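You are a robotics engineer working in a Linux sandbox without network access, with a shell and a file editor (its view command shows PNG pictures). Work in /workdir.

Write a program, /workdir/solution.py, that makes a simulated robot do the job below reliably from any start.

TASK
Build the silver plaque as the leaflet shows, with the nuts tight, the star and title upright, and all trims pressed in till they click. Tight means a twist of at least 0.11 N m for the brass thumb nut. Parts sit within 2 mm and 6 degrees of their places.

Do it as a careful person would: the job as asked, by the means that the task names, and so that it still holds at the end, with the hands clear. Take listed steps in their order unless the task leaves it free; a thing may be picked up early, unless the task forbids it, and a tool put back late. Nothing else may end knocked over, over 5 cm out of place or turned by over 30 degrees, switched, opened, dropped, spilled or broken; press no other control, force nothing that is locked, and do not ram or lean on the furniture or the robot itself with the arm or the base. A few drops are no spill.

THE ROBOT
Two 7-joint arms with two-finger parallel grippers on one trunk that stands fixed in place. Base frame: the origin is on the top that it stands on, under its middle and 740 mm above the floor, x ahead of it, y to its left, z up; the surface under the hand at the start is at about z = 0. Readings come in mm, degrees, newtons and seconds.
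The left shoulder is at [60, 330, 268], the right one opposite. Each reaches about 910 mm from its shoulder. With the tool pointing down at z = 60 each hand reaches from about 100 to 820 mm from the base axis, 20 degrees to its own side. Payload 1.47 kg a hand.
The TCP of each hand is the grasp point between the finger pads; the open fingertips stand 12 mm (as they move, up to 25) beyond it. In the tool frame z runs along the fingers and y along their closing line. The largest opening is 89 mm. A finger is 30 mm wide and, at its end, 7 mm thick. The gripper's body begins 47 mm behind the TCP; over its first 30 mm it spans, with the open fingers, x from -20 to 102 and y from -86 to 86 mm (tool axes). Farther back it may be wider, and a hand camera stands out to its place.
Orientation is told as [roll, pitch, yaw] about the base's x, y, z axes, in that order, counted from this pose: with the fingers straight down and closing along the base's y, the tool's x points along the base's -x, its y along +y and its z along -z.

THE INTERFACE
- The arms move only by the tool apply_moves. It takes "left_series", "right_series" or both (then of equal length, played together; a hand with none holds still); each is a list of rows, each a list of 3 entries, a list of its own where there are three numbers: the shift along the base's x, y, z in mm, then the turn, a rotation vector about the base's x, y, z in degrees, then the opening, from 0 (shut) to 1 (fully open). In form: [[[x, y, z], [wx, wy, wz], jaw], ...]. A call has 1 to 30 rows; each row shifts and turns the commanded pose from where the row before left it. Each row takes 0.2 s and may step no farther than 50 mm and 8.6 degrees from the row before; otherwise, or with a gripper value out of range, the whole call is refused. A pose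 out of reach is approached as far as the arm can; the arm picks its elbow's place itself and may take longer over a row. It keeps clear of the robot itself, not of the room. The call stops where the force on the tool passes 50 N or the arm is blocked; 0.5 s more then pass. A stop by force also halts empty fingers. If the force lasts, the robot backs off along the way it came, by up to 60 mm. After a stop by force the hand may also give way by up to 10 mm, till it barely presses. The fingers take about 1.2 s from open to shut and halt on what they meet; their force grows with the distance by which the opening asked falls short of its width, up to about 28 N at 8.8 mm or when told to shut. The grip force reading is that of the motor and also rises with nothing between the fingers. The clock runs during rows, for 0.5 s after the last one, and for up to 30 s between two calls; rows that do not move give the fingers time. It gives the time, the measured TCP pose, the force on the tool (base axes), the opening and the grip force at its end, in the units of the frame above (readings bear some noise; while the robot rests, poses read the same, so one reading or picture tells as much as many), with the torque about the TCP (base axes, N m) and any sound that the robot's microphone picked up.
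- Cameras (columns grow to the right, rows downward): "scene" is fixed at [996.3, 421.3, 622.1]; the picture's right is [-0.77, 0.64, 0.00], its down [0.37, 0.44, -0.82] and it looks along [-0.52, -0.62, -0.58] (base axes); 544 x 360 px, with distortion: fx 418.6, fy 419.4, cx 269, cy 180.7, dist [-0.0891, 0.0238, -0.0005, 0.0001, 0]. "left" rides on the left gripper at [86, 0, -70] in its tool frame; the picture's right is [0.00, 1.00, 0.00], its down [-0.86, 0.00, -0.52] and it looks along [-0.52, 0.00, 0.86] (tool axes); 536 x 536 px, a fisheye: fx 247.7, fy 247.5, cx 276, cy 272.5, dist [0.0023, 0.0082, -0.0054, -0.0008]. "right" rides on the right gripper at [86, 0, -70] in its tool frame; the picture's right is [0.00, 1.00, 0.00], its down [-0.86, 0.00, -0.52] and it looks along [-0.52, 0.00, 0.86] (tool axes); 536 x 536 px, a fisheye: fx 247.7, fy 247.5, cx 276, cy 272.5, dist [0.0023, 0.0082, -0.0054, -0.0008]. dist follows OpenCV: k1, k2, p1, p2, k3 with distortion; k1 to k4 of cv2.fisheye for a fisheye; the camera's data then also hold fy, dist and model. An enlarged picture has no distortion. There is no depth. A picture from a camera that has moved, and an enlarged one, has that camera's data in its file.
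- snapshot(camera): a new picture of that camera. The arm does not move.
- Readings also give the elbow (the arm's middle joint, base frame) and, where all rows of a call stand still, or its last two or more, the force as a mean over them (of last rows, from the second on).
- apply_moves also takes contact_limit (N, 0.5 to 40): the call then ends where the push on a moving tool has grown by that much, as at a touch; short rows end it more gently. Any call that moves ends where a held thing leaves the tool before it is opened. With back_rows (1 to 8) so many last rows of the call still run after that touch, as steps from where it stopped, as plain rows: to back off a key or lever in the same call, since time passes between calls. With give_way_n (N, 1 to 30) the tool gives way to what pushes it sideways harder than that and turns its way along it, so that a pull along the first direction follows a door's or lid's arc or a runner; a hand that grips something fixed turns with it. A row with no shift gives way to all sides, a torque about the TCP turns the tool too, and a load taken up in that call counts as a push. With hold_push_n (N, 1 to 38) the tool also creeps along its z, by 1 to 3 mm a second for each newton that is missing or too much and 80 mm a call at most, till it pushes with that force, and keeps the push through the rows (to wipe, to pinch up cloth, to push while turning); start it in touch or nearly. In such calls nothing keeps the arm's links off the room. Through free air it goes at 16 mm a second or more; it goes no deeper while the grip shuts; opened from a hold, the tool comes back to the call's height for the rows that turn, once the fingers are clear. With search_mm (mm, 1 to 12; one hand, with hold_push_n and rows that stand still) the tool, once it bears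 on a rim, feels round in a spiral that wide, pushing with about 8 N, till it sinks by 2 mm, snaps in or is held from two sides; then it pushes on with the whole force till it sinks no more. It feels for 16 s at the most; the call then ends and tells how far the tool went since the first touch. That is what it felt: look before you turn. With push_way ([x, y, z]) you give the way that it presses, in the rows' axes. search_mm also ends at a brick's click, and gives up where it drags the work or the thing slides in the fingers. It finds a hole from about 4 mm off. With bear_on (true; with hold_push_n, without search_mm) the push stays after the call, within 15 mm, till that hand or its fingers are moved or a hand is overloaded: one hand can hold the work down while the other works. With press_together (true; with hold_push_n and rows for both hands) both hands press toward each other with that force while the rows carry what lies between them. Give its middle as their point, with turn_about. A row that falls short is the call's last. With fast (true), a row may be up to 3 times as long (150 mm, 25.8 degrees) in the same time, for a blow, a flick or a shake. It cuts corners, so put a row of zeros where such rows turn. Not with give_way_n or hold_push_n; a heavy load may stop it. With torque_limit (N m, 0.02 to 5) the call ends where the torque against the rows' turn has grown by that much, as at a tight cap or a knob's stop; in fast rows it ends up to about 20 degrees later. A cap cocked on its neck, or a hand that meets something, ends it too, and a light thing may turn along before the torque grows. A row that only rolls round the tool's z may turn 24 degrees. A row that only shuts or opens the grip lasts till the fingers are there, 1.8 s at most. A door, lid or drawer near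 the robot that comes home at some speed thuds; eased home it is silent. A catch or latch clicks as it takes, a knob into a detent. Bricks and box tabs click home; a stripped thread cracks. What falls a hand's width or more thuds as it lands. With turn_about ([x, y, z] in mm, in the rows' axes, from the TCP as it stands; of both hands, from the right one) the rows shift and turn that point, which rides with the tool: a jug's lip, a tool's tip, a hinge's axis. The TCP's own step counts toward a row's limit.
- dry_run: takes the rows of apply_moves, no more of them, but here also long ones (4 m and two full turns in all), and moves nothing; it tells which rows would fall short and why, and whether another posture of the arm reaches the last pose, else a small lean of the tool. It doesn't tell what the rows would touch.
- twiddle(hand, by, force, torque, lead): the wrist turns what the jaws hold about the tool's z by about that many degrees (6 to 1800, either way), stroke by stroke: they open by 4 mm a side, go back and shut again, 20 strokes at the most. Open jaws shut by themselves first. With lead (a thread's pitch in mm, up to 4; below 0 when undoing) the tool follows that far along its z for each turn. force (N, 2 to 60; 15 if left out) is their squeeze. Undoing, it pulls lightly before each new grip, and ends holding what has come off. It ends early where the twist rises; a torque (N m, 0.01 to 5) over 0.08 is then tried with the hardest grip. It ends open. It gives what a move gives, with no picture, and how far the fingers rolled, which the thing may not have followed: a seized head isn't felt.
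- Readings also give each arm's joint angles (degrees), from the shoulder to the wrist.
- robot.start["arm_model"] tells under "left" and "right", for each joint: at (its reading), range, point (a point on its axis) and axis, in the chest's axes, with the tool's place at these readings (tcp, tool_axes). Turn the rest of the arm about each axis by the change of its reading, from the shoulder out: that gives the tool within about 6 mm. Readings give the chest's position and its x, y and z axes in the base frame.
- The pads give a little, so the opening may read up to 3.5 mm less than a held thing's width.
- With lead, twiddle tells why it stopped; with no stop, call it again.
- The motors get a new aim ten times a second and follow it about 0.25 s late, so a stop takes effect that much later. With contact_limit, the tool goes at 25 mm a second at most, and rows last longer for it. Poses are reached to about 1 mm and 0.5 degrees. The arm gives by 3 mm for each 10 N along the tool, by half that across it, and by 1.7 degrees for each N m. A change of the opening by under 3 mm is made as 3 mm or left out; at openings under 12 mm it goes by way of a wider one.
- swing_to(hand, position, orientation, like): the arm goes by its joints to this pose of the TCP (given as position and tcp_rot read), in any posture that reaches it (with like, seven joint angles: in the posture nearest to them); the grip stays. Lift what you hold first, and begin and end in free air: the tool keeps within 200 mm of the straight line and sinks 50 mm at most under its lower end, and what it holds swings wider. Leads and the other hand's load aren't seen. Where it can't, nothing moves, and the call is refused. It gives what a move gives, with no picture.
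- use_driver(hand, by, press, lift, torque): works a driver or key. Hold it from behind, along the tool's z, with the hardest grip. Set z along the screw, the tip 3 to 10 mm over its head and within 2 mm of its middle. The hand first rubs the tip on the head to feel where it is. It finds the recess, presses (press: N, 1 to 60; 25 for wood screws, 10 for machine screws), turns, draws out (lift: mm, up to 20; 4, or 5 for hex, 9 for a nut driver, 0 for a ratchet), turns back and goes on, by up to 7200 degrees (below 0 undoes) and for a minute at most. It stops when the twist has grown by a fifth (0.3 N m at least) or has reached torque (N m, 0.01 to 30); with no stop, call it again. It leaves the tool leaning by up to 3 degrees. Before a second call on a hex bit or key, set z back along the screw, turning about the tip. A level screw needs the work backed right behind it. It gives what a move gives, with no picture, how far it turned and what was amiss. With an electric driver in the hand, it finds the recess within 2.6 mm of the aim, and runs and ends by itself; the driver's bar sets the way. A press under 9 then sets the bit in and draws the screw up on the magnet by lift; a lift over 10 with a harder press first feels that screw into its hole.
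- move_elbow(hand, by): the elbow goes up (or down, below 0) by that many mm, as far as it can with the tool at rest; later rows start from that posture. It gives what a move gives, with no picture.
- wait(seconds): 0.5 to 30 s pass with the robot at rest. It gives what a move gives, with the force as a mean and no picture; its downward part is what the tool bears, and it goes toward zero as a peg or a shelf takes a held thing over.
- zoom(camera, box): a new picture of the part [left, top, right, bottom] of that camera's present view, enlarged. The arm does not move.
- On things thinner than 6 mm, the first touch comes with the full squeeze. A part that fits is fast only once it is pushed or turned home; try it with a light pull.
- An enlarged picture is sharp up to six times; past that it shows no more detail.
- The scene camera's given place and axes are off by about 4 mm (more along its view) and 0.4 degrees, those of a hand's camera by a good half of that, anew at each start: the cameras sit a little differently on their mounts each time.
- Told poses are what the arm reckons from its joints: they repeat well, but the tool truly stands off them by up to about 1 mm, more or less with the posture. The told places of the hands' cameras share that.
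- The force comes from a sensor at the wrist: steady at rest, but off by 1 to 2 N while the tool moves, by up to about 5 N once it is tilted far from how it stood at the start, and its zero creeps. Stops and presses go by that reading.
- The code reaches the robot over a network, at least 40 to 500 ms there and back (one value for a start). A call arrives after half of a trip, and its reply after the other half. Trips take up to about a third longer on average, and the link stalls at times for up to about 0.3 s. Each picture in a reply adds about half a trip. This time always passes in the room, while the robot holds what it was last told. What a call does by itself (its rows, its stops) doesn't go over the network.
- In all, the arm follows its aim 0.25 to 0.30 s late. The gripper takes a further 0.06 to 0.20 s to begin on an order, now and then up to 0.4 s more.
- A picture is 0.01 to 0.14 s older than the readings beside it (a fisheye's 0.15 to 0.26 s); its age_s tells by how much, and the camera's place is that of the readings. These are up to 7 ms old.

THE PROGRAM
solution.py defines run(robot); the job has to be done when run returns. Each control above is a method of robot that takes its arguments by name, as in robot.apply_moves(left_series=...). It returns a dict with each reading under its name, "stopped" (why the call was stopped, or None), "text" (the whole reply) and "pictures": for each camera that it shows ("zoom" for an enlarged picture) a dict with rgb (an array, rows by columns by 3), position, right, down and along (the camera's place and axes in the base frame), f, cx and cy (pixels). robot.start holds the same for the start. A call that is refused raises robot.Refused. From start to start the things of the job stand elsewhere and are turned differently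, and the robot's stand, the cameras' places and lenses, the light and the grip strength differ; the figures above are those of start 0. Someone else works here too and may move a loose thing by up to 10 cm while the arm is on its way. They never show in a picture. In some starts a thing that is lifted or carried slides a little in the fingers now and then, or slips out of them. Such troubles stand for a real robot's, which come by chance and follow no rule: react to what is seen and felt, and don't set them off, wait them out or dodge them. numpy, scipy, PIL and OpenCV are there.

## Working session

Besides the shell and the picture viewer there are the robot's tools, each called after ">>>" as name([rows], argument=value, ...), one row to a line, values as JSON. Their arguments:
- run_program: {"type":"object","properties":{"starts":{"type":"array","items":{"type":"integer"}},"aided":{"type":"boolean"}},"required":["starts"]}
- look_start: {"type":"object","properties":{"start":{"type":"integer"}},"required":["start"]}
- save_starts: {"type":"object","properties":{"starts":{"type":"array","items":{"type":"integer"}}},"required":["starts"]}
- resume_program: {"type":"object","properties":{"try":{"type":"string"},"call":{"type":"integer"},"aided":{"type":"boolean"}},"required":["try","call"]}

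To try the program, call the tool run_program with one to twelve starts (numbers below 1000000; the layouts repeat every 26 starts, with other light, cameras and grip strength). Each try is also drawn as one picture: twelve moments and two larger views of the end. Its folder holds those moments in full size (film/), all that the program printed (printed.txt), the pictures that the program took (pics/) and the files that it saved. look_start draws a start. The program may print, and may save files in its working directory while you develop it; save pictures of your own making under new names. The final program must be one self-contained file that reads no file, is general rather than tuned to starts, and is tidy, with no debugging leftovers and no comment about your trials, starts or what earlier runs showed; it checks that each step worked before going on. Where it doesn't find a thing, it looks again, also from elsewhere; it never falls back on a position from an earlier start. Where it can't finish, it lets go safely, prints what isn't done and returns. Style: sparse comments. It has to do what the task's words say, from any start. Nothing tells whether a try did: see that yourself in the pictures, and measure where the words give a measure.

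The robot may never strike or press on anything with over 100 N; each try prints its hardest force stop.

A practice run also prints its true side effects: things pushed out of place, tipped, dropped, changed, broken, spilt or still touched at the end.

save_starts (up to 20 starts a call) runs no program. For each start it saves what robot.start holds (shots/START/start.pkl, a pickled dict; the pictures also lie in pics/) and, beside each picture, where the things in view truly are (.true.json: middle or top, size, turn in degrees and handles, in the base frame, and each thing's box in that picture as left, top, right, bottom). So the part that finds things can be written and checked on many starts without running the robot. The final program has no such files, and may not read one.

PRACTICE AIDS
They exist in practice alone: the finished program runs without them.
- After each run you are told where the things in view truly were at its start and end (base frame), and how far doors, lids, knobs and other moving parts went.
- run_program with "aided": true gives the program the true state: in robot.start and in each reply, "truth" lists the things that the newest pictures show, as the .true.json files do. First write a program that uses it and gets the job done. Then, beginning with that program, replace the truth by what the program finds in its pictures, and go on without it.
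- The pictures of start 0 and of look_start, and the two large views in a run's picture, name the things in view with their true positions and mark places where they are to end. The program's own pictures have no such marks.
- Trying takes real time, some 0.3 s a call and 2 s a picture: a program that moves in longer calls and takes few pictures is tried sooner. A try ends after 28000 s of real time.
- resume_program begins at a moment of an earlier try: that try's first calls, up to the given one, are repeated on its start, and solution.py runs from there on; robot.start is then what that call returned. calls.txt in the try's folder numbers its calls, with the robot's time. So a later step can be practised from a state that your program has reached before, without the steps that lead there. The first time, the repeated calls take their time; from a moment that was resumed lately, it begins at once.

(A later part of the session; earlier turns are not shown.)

>>> run_program(starts=[0,1,3,7,11,17,19,22])

```text
start 0: the program ran to its end; ended at 608 s after 332 calls; force stops 0; side effects: none; picture: runs/022_start0/film.png
truly, at the start (base frame, mm): plaque back middle [438.0, -149.0, 31.0], turned 88.0 degrees; brown window card middle [391.0, -405.0, 17.0], turned 90.0 degrees; black window card middle [549.0, -519.0, 17.0], turned 90.0 degrees; blue window card middle [391.0, -291.0, 17.0], turned 90.0 degrees; red window card middle [549.0, -405.0, 17.0], turned 90.0 degrees; silver window card middle [391.0, -519.0, 17.0], turned 90.0 degrees; mirror tile middle [549.0, -291.0, 16.0], turned 90.0 degrees; black collar middle [488.0, -2.0, 10.0], turned 175.0 degrees; black collar middle [552.0, -35.0, 4.0], turned -121.0 degrees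; black collar middle [618.0, 116.0, 10.0], turned 28.0 degrees; black collar middle [555.0, 106.0, 10.0], turned 173.0 degrees; brass thumb nut middle [412.0, 47.0, 14.0], turned 167.0 degrees; brass thumb nut middle [525.0, 17.0, 14.0], turned 28.0 degrees; brass thumb nut middle [415.0, 156.0, 14.0], turned 54.0 degrees; brass thumb nut middle [551.0, 161.0, 14.0], turned -129.0 degrees; blue gem stud middle [579.0, 8.0, 14.0], turned 60.0 degrees
truly, at the end (base frame, mm): plaque back middle [438.0, -148.0, 31.0], turned 88.0 degrees; brown window card middle [439.0, -148.0, 23.0], turned 88.0 degrees; black window card middle [438.0, -148.0, 28.0], turned 88.0 degrees; blue window card middle [438.0, -148.0, 33.0], turned 88.0 degrees; red window card middle [438.0, -149.0, 38.0], turned 89.0 degrees; silver window card middle [438.0, -148.0, 43.0], turned 88.0 degrees; mirror tile middle [419.0, -148.0, 22.0], turned -92.0 degrees; black collar middle [488.0, -2.0, 10.0], turned 175.0 degrees; black collar middle [552.0, -35.0, 4.0], turned -121.0 degrees; black collar middle [618.0, 116.0, 10.0], turned 28.0 degrees; black collar middle [555.0, 106.0, 10.0], turned 173.0 degrees; brass thumb nut middle [412.0, 47.0, 14.0], turned 167.0 degrees; brass thumb nut middle [525.0, 17.0, 14.0], turned 28.0 degrees; brass thumb nut middle [415.0, 156.0, 14.0], turned 54.0 degrees; brass thumb nut middle [551.0, 161.0, 14.0], turned -129.0 degrees; blue gem stud middle [579.0, 8.0, 14.0], turned 60.0 degrees
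brown card: dropped on purpose
mirror tile: dropped on purpose
black card: dropped on purpose
blue card: dropped on purpose
red card: dropped on purpose
silver card: dropped on purpose

start 1: the program ran to its end; ended at 370 s after 197 calls; force stops 0; side effects: none; picture: runs/022_start1/film.png
truly, at the start (base frame, mm): plaque back middle [414.0, -49.0, 31.0], turned -86.0 degrees; brown window card middle [391.0, -305.0, 17.0], turned 90.0 degrees; black window card middle [549.0, -419.0, 17.0], turned 90.0 degrees; blue window card middle [391.0, -191.0, 17.0], turned 90.0 degrees; red window card middle [549.0, -305.0, 17.0], turned 90.0 degrees; silver window card middle [391.0, -419.0, 17.0], turned 90.0 degrees; mirror tile middle [549.0, -191.0, 16.0], turned 90.0 degrees; black collar middle [358.0, 98.0, 10.0], turned 156.0 degrees; black collar middle [503.0, 160.0, 10.0], turned 46.0 degrees; black collar middle [381.0, 210.0, 10.0], turned 111.0 degrees; black collar middle [394.0, 347.0, 4.0], turned -154.0 degrees; brass thumb nut middle [497.0, 118.0, 14.0], turned -128.0 degrees; brass thumb nut middle [559.0, 81.0, 14.0], turned -90.0 degrees; brass thumb nut middle [616.0, 204.0, 8.0], turned -178.0 degrees; brass thumb nut middle [496.0, 197.0, 14.0], turned -37.0 degrees; blue gem stud middle [482.0, 67.0, 8.0], turned -127.0 degrees
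truly, at the end (base frame, mm): plaque back middle [414.0, -49.0, 31.0], turned -86.0 degrees; brown window card middle [547.0, -403.0, 22.0], turned -47.0 degrees; black window card middle [549.0, -420.0, 17.0], turned 90.0 degrees; blue window card middle [391.0, -191.0, 17.0], turned 90.0 degrees; red window card middle [549.0, -305.0, 17.0], turned 90.0 degrees; silver window card middle [391.0, -419.0, 17.0], turned 90.0 degrees; mirror tile middle [549.0, -191.0, 16.0], turned 90.0 degrees; black collar middle [358.0, 98.0, 10.0], turned 156.0 degrees; black collar middle [503.0, 160.0, 10.0], turned 46.0 degrees; black collar middle [381.0, 210.0, 10.0], turned 111.0 degrees; black collar middle [394.0, 347.0, 4.0], turned -154.0 degrees; brass thumb nut middle [497.0, 118.0, 14.0], turned -128.0 degrees; brass thumb nut middle [559.0, 81.0, 14.0], turned -90.0 degrees; brass thumb nut middle [616.0, 204.0, 8.0], turned -178.0 degrees; brass thumb nut middle [496.0, 197.0, 14.0], turned -37.0 degrees; blue gem stud middle [482.0, 67.0, 8.0], turned -127.0 degrees
brown card: dropped on purpose
brown card: the plaque is not where it was
setting down: the brown card has slipped out
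brown card: the plaque is not where it was
brown card: the plaque is not where it was
brown card: the plaque is not where it was
brown card: the plaque is not where it was
brown card: the plaque is not where it was
FAILED brown card

start 3: the program ran to its end; ended at 412 s after 200 calls; force stops 0; side effects: none; picture: runs/022_start3/film.png
truly, at the start (base frame, mm): plaque back middle [451.0, -31.0, 31.0], turned 87.0 degrees; brown window card middle [391.0, -305.0, 17.0], turned 90.0 degrees; black window card middle [549.0, -419.0, 17.0], turned 90.0 degrees; blue window card middle [391.0, -191.0, 17.0], turned 90.0 degrees; red window card middle [549.0, -305.0, 17.0], turned 90.0 degrees; silver window card middle [391.0, -419.0, 17.0], turned 90.0 degrees; mirror tile middle [549.0, -191.0, 16.0], turned 90.0 degrees; black collar middle [579.0, 54.0, 4.0], turned -135.0 degrees; black collar middle [389.0, 129.0, 10.0], turned 163.0 degrees; black collar middle [605.0, 301.0, 7.0], turned 3.0 degrees; black collar middle [496.0, 227.0, 10.0], turned -36.0 degrees; brass thumb nut middle [563.0, 126.0, 14.0], turned 60.0 degrees; brass thumb nut middle [396.0, 88.0, 14.0], turned -161.0 degrees; brass thumb nut middle [342.0, 97.0, 8.0], turned 146.0 degrees; brass thumb nut middle [538.0, 237.0, 14.0], turned -127.0 degrees; blue gem stud middle [478.0, 102.0, 14.0], turned 102.0 degrees
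truly, at the end (base frame, mm): plaque back middle [451.0, -31.0, 31.0], turned 87.0 degrees; brown window card middle [448.0, -399.0, 22.0], turned 90.0 degrees; black window card middle [550.0, -419.0, 17.0], turned 90.0 degrees; blue window card middle [391.0, -191.0, 17.0], turned 90.0 degrees; red window card middle [549.0, -305.0, 17.0], turned 90.0 degrees; silver window card middle [391.0, -419.0, 17.0], turned 90.0 degrees; mirror tile middle [549.0, -191.0, 16.0], turned 90.0 degrees; black collar middle [579.0, 54.0, 4.0], turned -135.0 degrees; black collar middle [389.0, 129.0, 10.0], turned 163.0 degrees; black collar middle [605.0, 301.0, 7.0], turned 3.0 degrees; black collar middle [496.0, 227.0, 10.0], turned -36.0 degrees; brass thumb nut middle [563.0, 126.0, 14.0], turned 60.0 degrees; brass thumb nut middle [396.0, 88.0, 14.0], turned -161.0 degrees; brass thumb nut middle [342.0, 97.0, 8.0], turned 146.0 degrees; brass thumb nut middle [538.0, 237.0, 14.0], turned -127.0 degrees; blue gem stud middle [478.0, 102.0, 14.0], turned 102.0 degrees
brown card: dropped on purpose
brown card: the plaque is not where it was
brown card: the plaque is not where it was
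brown card: the plaque is not where it was
brown card: the plaque is not where it was
brown card: the plaque is not where it was
brown card: the plaque is not where it was
FAILED brown card

start 7: the program ran to its end; ended at 362 s after 164 calls; force stops 0; side effects: none; picture: runs/022_start7/film.png
truly, at the start (base frame, mm): plaque back middle [428.0, -33.0, 31.0], turned 87.0 degrees; brown window card middle [391.0, -305.0, 17.0], turned 90.0 degrees; black window card middle [549.0, -419.0, 17.0], turned 90.0 degrees; blue window card middle [391.0, -191.0, 17.0], turned 90.0 degrees; red window card middle [549.0, -305.0, 17.0], turned 90.0 degrees; silver window card middle [391.0, -419.0, 17.0], turned 90.0 degrees; mirror tile middle [549.0, -191.0, 16.0], turned 90.0 degrees; black collar middle [583.0, 106.0, 10.0], turned 91.0 degrees; black collar middle [583.0, 33.0, 4.0], turned -146.0 degrees; black collar middle [610.0, 197.0, 10.0], turned 111.0 degrees; black collar middle [414.0, 253.0, 10.0], turned 101.0 degrees; brass thumb nut middle [539.0, 130.0, 14.0], turned -17.0 degrees; brass thumb nut middle [536.0, 68.0, 11.0], turned 175.0 degrees; brass thumb nut middle [616.0, 147.0, 14.0], turned 171.0 degrees; brass thumb nut middle [615.0, 276.0, 14.0], turned 44.0 degrees; blue gem stud middle [371.0, 59.0, 8.0], turned 5.0 degrees
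truly, at the end (base frame, mm): plaque back middle [428.0, -33.0, 31.0], turned 87.0 degrees; brown window card middle [498.0, -480.0, 16.0], turned 91.0 degrees; black window card middle [554.0, -414.0, 17.0], turned 91.0 degrees; blue window card middle [391.0, -191.0, 17.0], turned 90.0 degrees; red window card middle [549.0, -305.0, 17.0], turned 90.0 degrees; silver window card middle [389.0, -419.0, 17.0], turned 94.0 degrees; mirror tile middle [549.0, -191.0, 16.0], turned 90.0 degrees; black collar middle [583.0, 106.0, 10.0], turned 91.0 degrees; black collar middle [583.0, 33.0, 4.0], turned -146.0 degrees; black collar middle [610.0, 197.0, 10.0], turned 111.0 degrees; black collar middle [414.0, 253.0, 10.0], turned 101.0 degrees; brass thumb nut middle [539.0, 130.0, 14.0], turned -17.0 degrees; brass thumb nut middle [536.0, 68.0, 11.0], turned 175.0 degrees; brass thumb nut middle [616.0, 147.0, 14.0], turned 171.0 degrees; brass thumb nut middle [615.0, 276.0, 14.0], turned 44.0 degrees; blue gem stud middle [371.0, 59.0, 8.0], turned 5.0 degrees
brown card: dropped on purpose
brown card: the plaque is not where it was
brown card: the plaque is not where it was
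brown card: the plaque is not where it was
brown card: the fingers missed the brown card
brown card: the fingers missed the brown card
brown card: the brown card lies where it cannot be gripped
FAILED brown card

start 11: the program ran to its end; ended at 433 s after 199 calls; force stops 0; side effects: none; picture: runs/022_start11/film.png
truly, at the start (base frame, mm): plaque back middle [440.0, 70.0, 31.0], turned 90.0 degrees; brown window card middle [393.0, -201.0, 17.0], turned 89.0 degrees; black window card middle [549.0, -318.0, 17.0], turned 89.0 degrees; blue window card middle [395.0, -87.0, 17.0], turned 89.0 degrees; red window card middle [551.0, -204.0, 17.0], turned 89.0 degrees; silver window card middle [391.0, -315.0, 17.0], turned 89.0 degrees; mirror tile middle [553.0, -90.0, 16.0], turned 89.0 degrees; black collar middle [552.0, 153.0, 4.0], turned -170.0 degrees; black collar middle [570.0, 257.0, 10.0], turned 90.0 degrees; black collar middle [601.0, 371.0, 10.0], turned -132.0 degrees; black collar middle [559.0, 310.0, 10.0], turned 107.0 degrees; brass thumb nut middle [372.0, 201.0, 14.0], turned -104.0 degrees; brass thumb nut middle [515.0, 257.0, 14.0], turned 90.0 degrees; brass thumb nut middle [621.0, 203.0, 9.0], turned 96.0 degrees; brass thumb nut middle [461.0, 404.0, 8.0], turned -37.0 degrees; blue gem stud middle [491.0, 159.0, 8.0], turned -156.0 degrees
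truly, at the end (base frame, mm): plaque back middle [440.0, 70.0, 31.0], turned 90.0 degrees; brown window card middle [511.0, -335.0, 22.0], turned 32.0 degrees; black window card middle [551.0, -319.0, 17.0], turned 90.0 degrees; blue window card middle [395.0, -87.0, 17.0], turned 89.0 degrees; red window card middle [551.0, -204.0, 17.0], turned 89.0 degrees; silver window card middle [391.0, -316.0, 17.0], turned 90.0 degrees; mirror tile middle [553.0, -90.0, 16.0], turned 89.0 degrees; black collar middle [552.0, 153.0, 4.0], turned -170.0 degrees; black collar middle [570.0, 257.0, 10.0], turned 90.0 degrees; black collar middle [601.0, 371.0, 10.0], turned -132.0 degrees; black collar middle [559.0, 310.0, 10.0], turned 107.0 degrees; brass thumb nut middle [372.0, 201.0, 14.0], turned -104.0 degrees; brass thumb nut middle [515.0, 257.0, 14.0], turned 90.0 degrees; brass thumb nut middle [621.0, 203.0, 9.0], turned 96.0 degrees; brass thumb nut middle [461.0, 404.0, 8.0], turned -37.0 degrees; blue gem stud middle [491.0, 159.0, 8.0], turned -156.0 degrees
brown card: dropped on purpose
brown card: the plaque is not where it was
brown card: the plaque is not where it was
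brown card: the plaque is not where it was
brown card: the plaque is not where it was
brown card: the plaque is not where it was
brown card: the plaque is not where it was
FAILED brown card

start 17: the program ran to its end; ended at 1214 s after 639 calls; force stops 0; side effects: none; picture: runs/022_start17/film.png
truly, at the start (base frame, mm): plaque back middle [475.0, -32.0, 31.0], turned -86.0 degrees; brown window card middle [391.0, -305.0, 17.0], turned 90.0 degrees; black window card middle [549.0, -419.0, 17.0], turned 90.0 degrees; blue window card middle [391.0, -191.0, 17.0], turned 90.0 degrees; red window card middle [549.0, -305.0, 17.0], turned 90.0 degrees; silver window card middle [391.0, -419.0, 17.0], turned 90.0 degrees; mirror tile middle [549.0, -191.0, 16.0], turned 90.0 degrees; black collar middle [413.0, 150.0, 10.0], turned 85.0 degrees; black collar middle [554.0, 67.0, 7.0], turned -9.0 degrees; black collar middle [616.0, 253.0, 4.0], turned 72.0 degrees; black collar middle [397.0, 258.0, 10.0], turned -53.0 degrees; brass thumb nut middle [461.0, 64.0, 8.0], turned -1.0 degrees; brass thumb nut middle [565.0, 160.0, 14.0], turned -41.0 degrees; brass thumb nut middle [615.0, 112.0, 11.0], turned 108.0 degrees; brass thumb nut middle [617.0, 180.0, 8.0], turned 82.0 degrees; blue gem stud middle [513.0, 66.0, 8.0], turned 120.0 degrees
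truly, at the end (base frame, mm): plaque back middle [475.0, -33.0, 31.0], turned -86.0 degrees; brown window card middle [475.0, -33.0, 23.0], turned -86.0 degrees; black window card middle [475.0, -33.0, 28.0], turned -86.0 degrees; blue window card middle [475.0, -33.0, 33.0], turned -86.0 degrees; red window card middle [475.0, -33.0, 38.0], turned -86.0 degrees; silver window card middle [503.0, -154.0, 13.0], turned 95.0 degrees; mirror tile middle [494.0, -32.0, 22.0], turned -176.0 degrees; black collar middle [413.0, 150.0, 10.0], turned 85.0 degrees; black collar middle [554.0, 67.0, 7.0], turned -9.0 degrees; black collar middle [616.0, 253.0, 4.0], turned 72.0 degrees; black collar middle [397.0, 258.0, 10.0], turned -53.0 degrees; brass thumb nut middle [461.0, 64.0, 8.0], turned -1.0 degrees; brass thumb nut middle [565.0, 160.0, 14.0], turned -41.0 degrees; brass thumb nut middle [615.0, 112.0, 11.0], turned 108.0 degrees; brass thumb nut middle [617.0, 180.0, 8.0], turned 82.0 degrees; blue gem stud middle [513.0, 66.0, 8.0], turned 120.0 degrees
brown card: dropped on purpose
mirror tile: dropped on purpose
black card: dropped on purpose
blue card: dropped on purpose
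red card: dropped on purpose
silver card: dropped on purpose
silver card: the silver card is not to be seen
silver card: the silver card is not to be seen
silver card: the silver card is not to be seen
silver card: the silver card is not to be seen
silver card: the right hand did not get to [679. -33. 167.]
silver card: the right hand did not get to [679. -32. 167.]
FAILED silver card

start 19: the program ran to its end; ended at 407 s after 202 calls; force stops 0; side effects: none; picture: runs/022_start19/film.png
truly, at the start (base frame, mm): plaque back middle [447.0, 69.0, 31.0], turned 91.0 degrees; brown window card middle [391.0, -205.0, 17.0], turned 90.0 degrees; black window card middle [549.0, -319.0, 17.0], turned 90.0 degrees; blue window card middle [391.0, -91.0, 17.0], turned 90.0 degrees; red window card middle [549.0, -205.0, 17.0], turned 90.0 degrees; silver window card middle [391.0, -319.0, 17.0], turned 90.0 degrees; mirror tile middle [549.0, -91.0, 16.0], turned 90.0 degrees; black collar middle [571.0, 155.0, 4.0], turned -179.0 degrees; black collar middle [481.0, 183.0, 10.0], turned 52.0 degrees; black collar middle [536.0, 348.0, 10.0], turned -171.0 degrees; black collar middle [598.0, 254.0, 10.0], turned -59.0 degrees; brass thumb nut middle [389.0, 230.0, 14.0], turned 96.0 degrees; brass thumb nut middle [415.0, 176.0, 14.0], turned 19.0 degrees; brass thumb nut middle [578.0, 347.0, 14.0], turned -163.0 degrees; brass thumb nut middle [617.0, 320.0, 8.0], turned -19.0 degrees; blue gem stud middle [480.0, 218.0, 14.0], turned -13.0 degrees
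truly, at the end (base frame, mm): plaque back middle [447.0, 69.0, 31.0], turned 91.0 degrees; brown window card middle [515.0, -329.0, 22.0], turned 13.0 degrees; black window card middle [550.0, -320.0, 17.0], turned 90.0 degrees; blue window card middle [391.0, -91.0, 17.0], turned 90.0 degrees; red window card middle [549.0, -205.0, 17.0], turned 90.0 degrees; silver window card middle [391.0, -319.0, 17.0], turned 90.0 degrees; mirror tile middle [549.0, -91.0, 16.0], turned 90.0 degrees; black collar middle [571.0, 155.0, 4.0], turned -179.0 degrees; black collar middle [481.0, 183.0, 10.0], turned 52.0 degrees; black collar middle [536.0, 348.0, 10.0], turned -171.0 degrees; black collar middle [598.0, 254.0, 10.0], turned -59.0 degrees; brass thumb nut middle [389.0, 230.0, 14.0], turned 96.0 degrees; brass thumb nut middle [415.0, 176.0, 14.0], turned 19.0 degrees; brass thumb nut middle [578.0, 347.0, 14.0], turned -163.0 degrees; brass thumb nut middle [617.0, 320.0, 8.0], turned -19.0 degrees; blue gem stud middle [480.0, 218.0, 14.0], turned -13.0 degrees
brown card: dropped on purpose
brown card: the plaque is not where it was
brown card: the plaque is not where it was
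brown card: the plaque is not where it was
brown card: the plaque is not where it was
brown card: the plaque is not where it was
brown card: the plaque is not where it was
FAILED brown card

start 22: the program ran to its end; ended at 329 s after 196 calls; force stops 0; side effects: none; picture: runs/022_start22/film.png
truly, at the start (base frame, mm): plaque back middle [425.0, -34.0, 31.0], turned 83.0 degrees; brown window card middle [391.0, -305.0, 17.0], turned 90.0 degrees; black window card middle [549.0, -419.0, 17.0], turned 90.0 degrees; blue window card middle [391.0, -191.0, 17.0], turned 90.0 degrees; red window card middle [549.0, -305.0, 17.0], turned 90.0 degrees; silver window card middle [391.0, -419.0, 17.0], turned 90.0 degrees; mirror tile middle [549.0, -191.0, 16.0], turned 90.0 degrees; black collar middle [582.0, 48.0, 4.0], turned -141.0 degrees; black collar middle [428.0, 114.0, 10.0], turned 96.0 degrees; black collar middle [386.0, 276.0, 10.0], turned -95.0 degrees; black collar middle [361.0, 237.0, 10.0], turned -92.0 degrees; brass thumb nut middle [548.0, 120.0, 14.0], turned -60.0 degrees; brass thumb nut middle [512.0, 106.0, 14.0], turned 27.0 degrees; brass thumb nut middle [343.0, 121.0, 8.0], turned -92.0 degrees; brass thumb nut middle [416.0, 215.0, 14.0], turned 95.0 degrees; blue gem stud middle [526.0, 67.0, 8.0], turned -152.0 degrees
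truly, at the end (base frame, mm): plaque back middle [425.0, -34.0, 31.0], turned 83.0 degrees; brown window card middle [536.0, -407.0, 22.0], turned -74.0 degrees; black window card middle [550.0, -419.0, 17.0], turned 90.0 degrees; blue window card middle [391.0, -191.0, 17.0], turned 90.0 degrees; red window card middle [549.0, -305.0, 17.0], turned 90.0 degrees; silver window card middle [391.0, -419.0, 17.0], turned 90.0 degrees; mirror tile middle [549.0, -191.0, 16.0], turned 90.0 degrees; black collar middle [582.0, 48.0, 4.0], turned -141.0 degrees; black collar middle [428.0, 114.0, 10.0], turned 96.0 degrees; black collar middle [386.0, 276.0, 10.0], turned -95.0 degrees; black collar middle [361.0, 237.0, 10.0], turned -92.0 degrees; brass thumb nut middle [548.0, 120.0, 14.0], turned -60.0 degrees; brass thumb nut middle [512.0, 106.0, 14.0], turned 27.0 degrees; brass thumb nut middle [343.0, 121.0, 8.0], turned -92.0 degrees; brass thumb nut middle [416.0, 215.0, 14.0], turned 95.0 degrees; blue gem stud middle [526.0, 67.0, 8.0], turned -152.0 degrees
brown card: dropped on purpose
brown card: the plaque is not where it was
setting down: the brown card has slipped out
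brown card: the plaque is not where it was
brown card: the plaque is not where it was
brown card: the plaque is not where it was
brown card: the plaque is not where it was
brown card: the plaque is not where it was
FAILED brown card
```

```bash
cd /workdir && ls && ls runs | tail -12 && wc -l src/*.py
```

```text
__pycache__
build.sh
dev
mont.py
pics
runs
shots
solution.py
src
start0
v
019_start36
019_start38
020_start29
021_start29
022_start0
022_start1
022_start11
022_start17
022_start19
022_start22
022_start3
022_start7
   89 src/a_geometry.py
  262 src/b_vision.py
  133 src/c_parts.py
  277 src/d_finding.py
  229 src/e_arm.py
  135 src/f_planning.py
  245 src/g_bench.py
  492 src/h_job.py
 1862 total
```

```bash
cd /workdir && cat src/g_bench.py
```

```text
class Part:
    def __init__(self, kind, at, quality):
        self.kind, self.at, self.quality, self.misses = kind, at, quality, 0


class Bench:
    """What lies where on the table, as the hands' cameras show it."""

    def __init__(self, rig):
        self.left, self.right = rig.left, rig.right
        self.plaque, self.tray, self.sureness = None, None, 0.0
        self.sheets, self.laid, self.loose, self.fitted = {}, [], [], []

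    def obstacles(self, without=None):
        things = [(self.tray, loop) for loop in TRAY_LOOPS]
        things += [(self.plaque, points) for points in (oblong(170, 126, BOARD), oblong(134, 90, self.front))]
        things += [(self.plaque, ring(3.2, POST_TOP, 12, *corner)) for corner in CORNERS]
        things += [(self.plaque, ring(2.6, PIN_TOP, 12, WINDOW_X)), (self.plaque, ring(5.0, SHOULDER, 12, WINDOW_X))]
        things += [(self.plaque @ seat, kind.points) for kind, seat in self.fitted]
        things += [(at, sheet.points) for sheet, at in self.sheets.items() if sheet is not without]
        return Obstacles(things + [(part.at, part.kind.points) for part in self.loose if part is not without])

    @property
    def front(self):
        return max([BOARD] + [sheet.seat[2, 3] + SHEET for sheet in self.laid])

    def overviews(self, arm):
        """Wide views of the table: from where the hand is, then from other places."""
        if arm.aim[2, 3] < SAFE_HEIGHT:
            arm.travel(upright(arm.aim, 135))
        yield arm.look()
        for x, y in ((470, 300), (470, 50), (540, -100), (420, 400)):
            yield self.overview(arm, x, y * arm.sign)

    @staticmethod
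    def overview(arm, x, y):
        return arm.look_from(overhead(arm, (x, y), 270))

    @staticmethod
    def laid_out(view, z):
        return TopView(view, (290, view.place[1] - 400), (690, view.place[1] + 400), z, 2.0)

    def find_tray(self):
        for view in self.overviews(self.left):
            found = self.laid_out(view, 7).outlines(TRAY_LOOPS, "silver")
            if found and found[0][0] > 0.6:
                self.tray = shifted(found[0][1], -UP * 7)
                return
        raise Trouble("the tray is not to be seen")

    def spot_plaque(self, view):
        found = self.laid_out(view, 16).outlines(BOARD_LOOPS, "board", 180)
        return [shifted(at, -UP * 16) for _, at in found if at[0, 3] < 640][:2]

    def fit_plaque(self, arm, rough):
        """Looks closely at the board, and tells whether it is there."""
        view = arm.look_from(overhead(arm, rough[:3, 3]), carry(rough, around(BOARD_SOLID.points, 14)))
        view.hide([carry(at, sheet.points) for sheet, at in self.sheets.items()])
        at, quality = max((fit([view], BOARD_SOLID, rough, (9, 9, 1, 0, 0, 5), reaches, board_edge)
                           for reaches in ((4, 2, 1, 1), (12, 7, 4, 2, 1, 1))), key=lambda t: t[1])
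        if quality < 0.45 or abs(at[2, 3]) > 3.5:
            return False
        turned = [at, at @ flat(0, 0, 0, 180)]
        if self.plaque is not None:
            turned.sort(key=lambda a: abs(wrap(yaw_of(a) - yaw_of(self.plaque))))
        if not self.laid:
            # The middle post stands nearer to the top end.
            this, other = (fit([view], POST_FACE, a, (0.7, 0.7, 0, 0, 0, 0), (1.5, 1, 1))[1] for a in turned)
            self.sureness += this - other
        self.plaque, self.sureness = shifted(turned[int(self.sureness < 0)], -UP * at[2, 3]), abs(self.sureness)
        return True

    def see_plaque(self, arm):
        if self.plaque is not None and self.fit_plaque(arm, self.plaque):
            return
        for view in self.overviews(arm):
            if any(self.fit_plaque(arm, rough) for rough in self.spot_plaque(view)):
                return
        raise Trouble("the plaque back is not to be seen")

    def sight(self, arm, target):
        """Corrects the plaque's pose by the posts or holes that the held part goes to, as far as they show."""
        view = arm.look(carry(self.plaque, around(target.points, 14)))
        view.hide([carry(view.tool @ arm.load.held, arm.load.kind.points)])
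        if view.shows(view.project(carry(self.plaque, target.points))).mean() < 0.2:
            return
        loose = (1.5, 1.5, 0, 0, 0, np.ptp(target.points[:, 0]) > 50)
        at, quality = max((fit([view], target, self.plaque, loose, (reach, 1.3, 0.8, 0.8),
                               first_edge if target is FRONT_FACE else any_edge) for reach in (1.3, 2.5)),
                          key=lambda t: t[1])
        if quality < 0.4:
            raise Trouble("the plaque is not where it was")
        self.plaque = at

    def spot_sheet(self, view, sheet, levels):
        """(score, pose) of what looks like the sheet, best first; what is known to be another sheet scores less."""
        others = {**{other: self.plaque @ other.seat for other in self.laid}, **self.sheets}
        taken = [at @ flat(WINDOW_X * (sheet is MIRROR), 0, 0) for other, at in others.items() if other is not sheet]
        found = [(score - 0.3 * any(apart(at, other) < 14 for other in taken), shifted(at, -UP * sheet.height))
                 for z in levels for score, at in self.laid_out(view, z).outlines(sheet.loops, sheet.colour, sheet.period)]
        places = []
        for score, at in sorted(found, key=lambda f: -f[0]):
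            if all(apart(at, other) > 25 for _, other in places):
                places.append((score, at))
        return places

    def spot_sheets(self, view):
        for sheet in sorted(SHEETS, key=lambda s: s is MIRROR):
            found = self.spot_sheet(view, sheet, [CARD_REST + SHEET])
            if found and found[0][0] > 0.55:
                self.sheets[sheet] = found[0][1]

    @staticmethod
    def resting(arm, sheet, rough):
        """A close view of the sheet, and its pose if it lies on its rests."""
        view = arm.look_from(overhead(arm, rough[:3, 3], max(135, rough[2, 3] + 110)),
                             carry(rough, around(sheet.points, 18)))
        level = flat(*rough[:2, 3], CARD_REST, yaw_of(rough))
        at, quality = max((fit([view], sheet.face, level, (9, 9, 2, 0, 0, 4), (reach, 5, 3, 2, 1, 1))
                           for reach in (5, 10)), key=lambda t: t[1])
        rests = quality > 0.68 and abs(at[2, 3] - CARD_REST) < (1.8 if arm.mount.known else 7)
        return view, flat(*at[:2, 3], CARD_REST, yaw_of(at)) if rests and is_sheet(view, sheet, at) else None

    def fit_sheet(self, arm, sheet, rough):
        """Looks closely at the sheet, from three sides if it is off its rests, and tells whether it is there."""
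        view, at = self.resting(arm, sheet, rough)
        if at is None:
            views = [view] + [arm.look_from(pose((*rough[:2, 3], max(160, rough[2, 3] + 125)), tool_axes(yaw * arm.sign)),
                                            carry(rough, around(sheet.points, 18))) for yaw in (80, 180)]
            at, quality = locate_sheet(views, sheet, rough)
            covered = apart(at, self.plaque) < 30 and at[2, 3] < sheet.seat[2, 3] - 2.5
            if quality < 0.55 or covered or not is_sheet(view, sheet, at):
                return False
        self.sheets[sheet] = at
        return True

    def see_sheet(self, arm, sheet):
        if sheet in self.sheets and self.fit_sheet(arm, sheet, self.sheets.pop(sheet)):
            return self.sheets[sheet]
        for view in self.overviews(arm):
            if any(self.fit_sheet(arm, sheet, rough) for _, rough in self.spot_sheet(view, sheet, (5, 19, 40, 62))[:2]):
                return self.sheets[sheet]
        raise Trouble(f"the {sheet.name} is not to be seen")

    def calibrate(self, arm):
        """Finds how the camera sits on the hand, from views of one card at different rolls of the wrist."""
        for sheet in (BLUE, BROWN, RED) if arm is self.left else (BROWN, RED, BLUE):
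            at = self.resting(arm, sheet, self.sheets[sheet])[1] if sheet in self.sheets else None
            if at is None:
                continue
            views = []
            for yaw, height, over in ((65, 130, 1), (65, 150, 0), (150, 150, 0), (235, 150, 0), (250, 130, 1)):
                axes = tool_axes(yaw * arm.sign)
                views.append(arm.look_from(pose((*at[:2, 3], height) - axes @ (over * CAMERA[0, 3], 0, 0), axes),
                                           carry(at, around(sheet.points, 12))))
            at, quality = calibrate(views, sheet.face, at, (9, 9, 0.1, 0.1, 0.1, 3), (9, 5, 3, 2, 1, 1))
            arm.mount.known = quality > 0.6
            if arm.mount.known:
                return
            arm.mount.fix = np.eye(4)
        self.spot_sheets(self.overview(arm, 470, -200))
        raise Trouble("no card shows well enough to check the camera by")

    def examine(self, kind, rough):
        """The small part near rough, seen from three sides, or None."""
        arm, frame = self.left, around(rough[None], 38 if kind.period else 24)
        views = [arm.look_from(pose((*rough[:2], max(SAFE_HEIGHT, rough[2] + 85)), tool_axes(yaw)), frame, 36)
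                 for yaw in sorted((70, 160, 245), reverse=yaw_of_tool(arm.aim) % 360 > 160)]
        at, quality = locate(views, kind, rough)
        if quality <= 0.4:
            return None
        floor = self.obstacles().level_under(at[:3, 3])
        gap = min((level - at[2, 3] for level in (floor, floor + kind.depth)), key=abs)
        return Part(kind, shifted(at, UP * gap) if tilt_of(at) < 1 and abs(gap) < 2.2 else at, quality)

    def look_again(self, part):
        self.loose.remove(part)
        found = self.examine(part.kind, carry(part.at, part.kind.middle))
        if found is None or any(apart(found.at, other.at) < 8 for other in self.loose):
            raise Trouble(f"the {part.kind.name} is no longer where it was")
        part.at, part.quality = found.at, found.quality
        self.loose.append(part)

    def wanted(self, kind):
        return kind.count - sum(other is kind for other, _ in self.fitted)

    def missing(self):
        return [kind for kind in KINDS if sum(part.kind is kind for part in self.loose) < self.wanted(kind)]

    def tile(self, x, y, yaw):
        """A view of a piece of the table, and the small parts that show in it."""
        view = self.left.look_from(pose((x, y, 230), tool_axes(yaw)), around(np.array([[x, y, 10.0]]), 105), 36)
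        bare = copy.copy(view)
        bare.hidden = view.hidden.copy()
        bare.hide([carry(self.plaque, box((-85, 85), (-63, 63), (0, BOARD))),
                   carry(self.plaque, box((-67, 67), (-45, 45), (BOARD, self.front)))]
                  + [carry(self.plaque @ seat, kind.points) for kind, seat in self.fitted]
                  + [carry(at, sheet.points) for sheet, at in self.sheets.items()])
        return view, TopView(bare, (max(x - 120, 305), y - 130), (x + 120, y + 130), 10).small_parts()

    def on_plaque(self):
        self.see_plaque(self.left)
        view = self.left.look(carry(self.plaque, around(BOARD_SOLID.points, 14)))
        view.hide([carry(self.plaque @ seat, kind.points) for kind, seat in self.fitted])
        middle = self.plaque[:3, 3]
        return [found for found in TopView(view, middle - 105, middle + 105, self.front + 5).small_parts()
                if (abs(carry(inverse(self.plaque), found[2][:3, 3])[:2]) < (85, 63)).all()]

    def take_in(self, sightings, known, kinds):
        """Adds the sighted parts of these kinds; those not known to lie there are looked at closely."""
        places = []
        for kind, _, at in sorted(sightings, key=lambda found: -found[1]):
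            if not any(other.covers(there, at[:3, 3]) for other, there in places):
                places.append((kind, at))
        places = [(kind, at) for kind, at in places if kind in kinds]
        while places:
            kind, at = places.pop(int(np.argmin([apart(at, self.left.aim) for _, at in places])))
            same = [part for part in known + self.loose
                    if part.kind is kind and norm(carry(part.at, kind.middle)[:2] - at[:2, 3]) < 6]
            part = same[0] if same else self.examine(kind, at[:3, 3])
            if part and not any(apart(part.at, other.at) < 8 for other in self.loose):
                self.loose.append(part)

    def survey(self):
        """Finds the small parts: round the tray first, and farther off while any is missing."""
        known, self.loose = self.loose, []
        y = self.tray[1, 3]
        views, found = zip(*(self.tile(*place, 180) for place in
                             ((400, y - 90), (560, y - 90), (560, y + 90), (400, y + 90))))
        tray, quality = fit(views, TRAY_FACE, self.tray, (9, 9, 0, 0, 0, 4), (9, 5, 3, 2, 1.5))
        if quality < 0.25:
            self.find_tray()
            raise Trouble("the tray has moved")
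        if apart(tray, self.tray) > 1.5:
            known = []
        self.tray = tray
        self.take_in(sum(found, []), known, [kind for kind in KINDS if self.wanted(kind)])
        if self.missing():
            self.take_in(self.on_plaque(), [], self.missing())
        for dy, x, yaw in ((-130, 430, 240), (-130, 590, 120), (-330, 590, 120), (-330, 430, 120),
                           (70, 430, 110), (70, 600, 240), (250, 560, 180), (250, 400, 180)):
            if self.missing():
                self.take_in(self.tile(x, y + dy, yaw)[1], [], self.missing())
```

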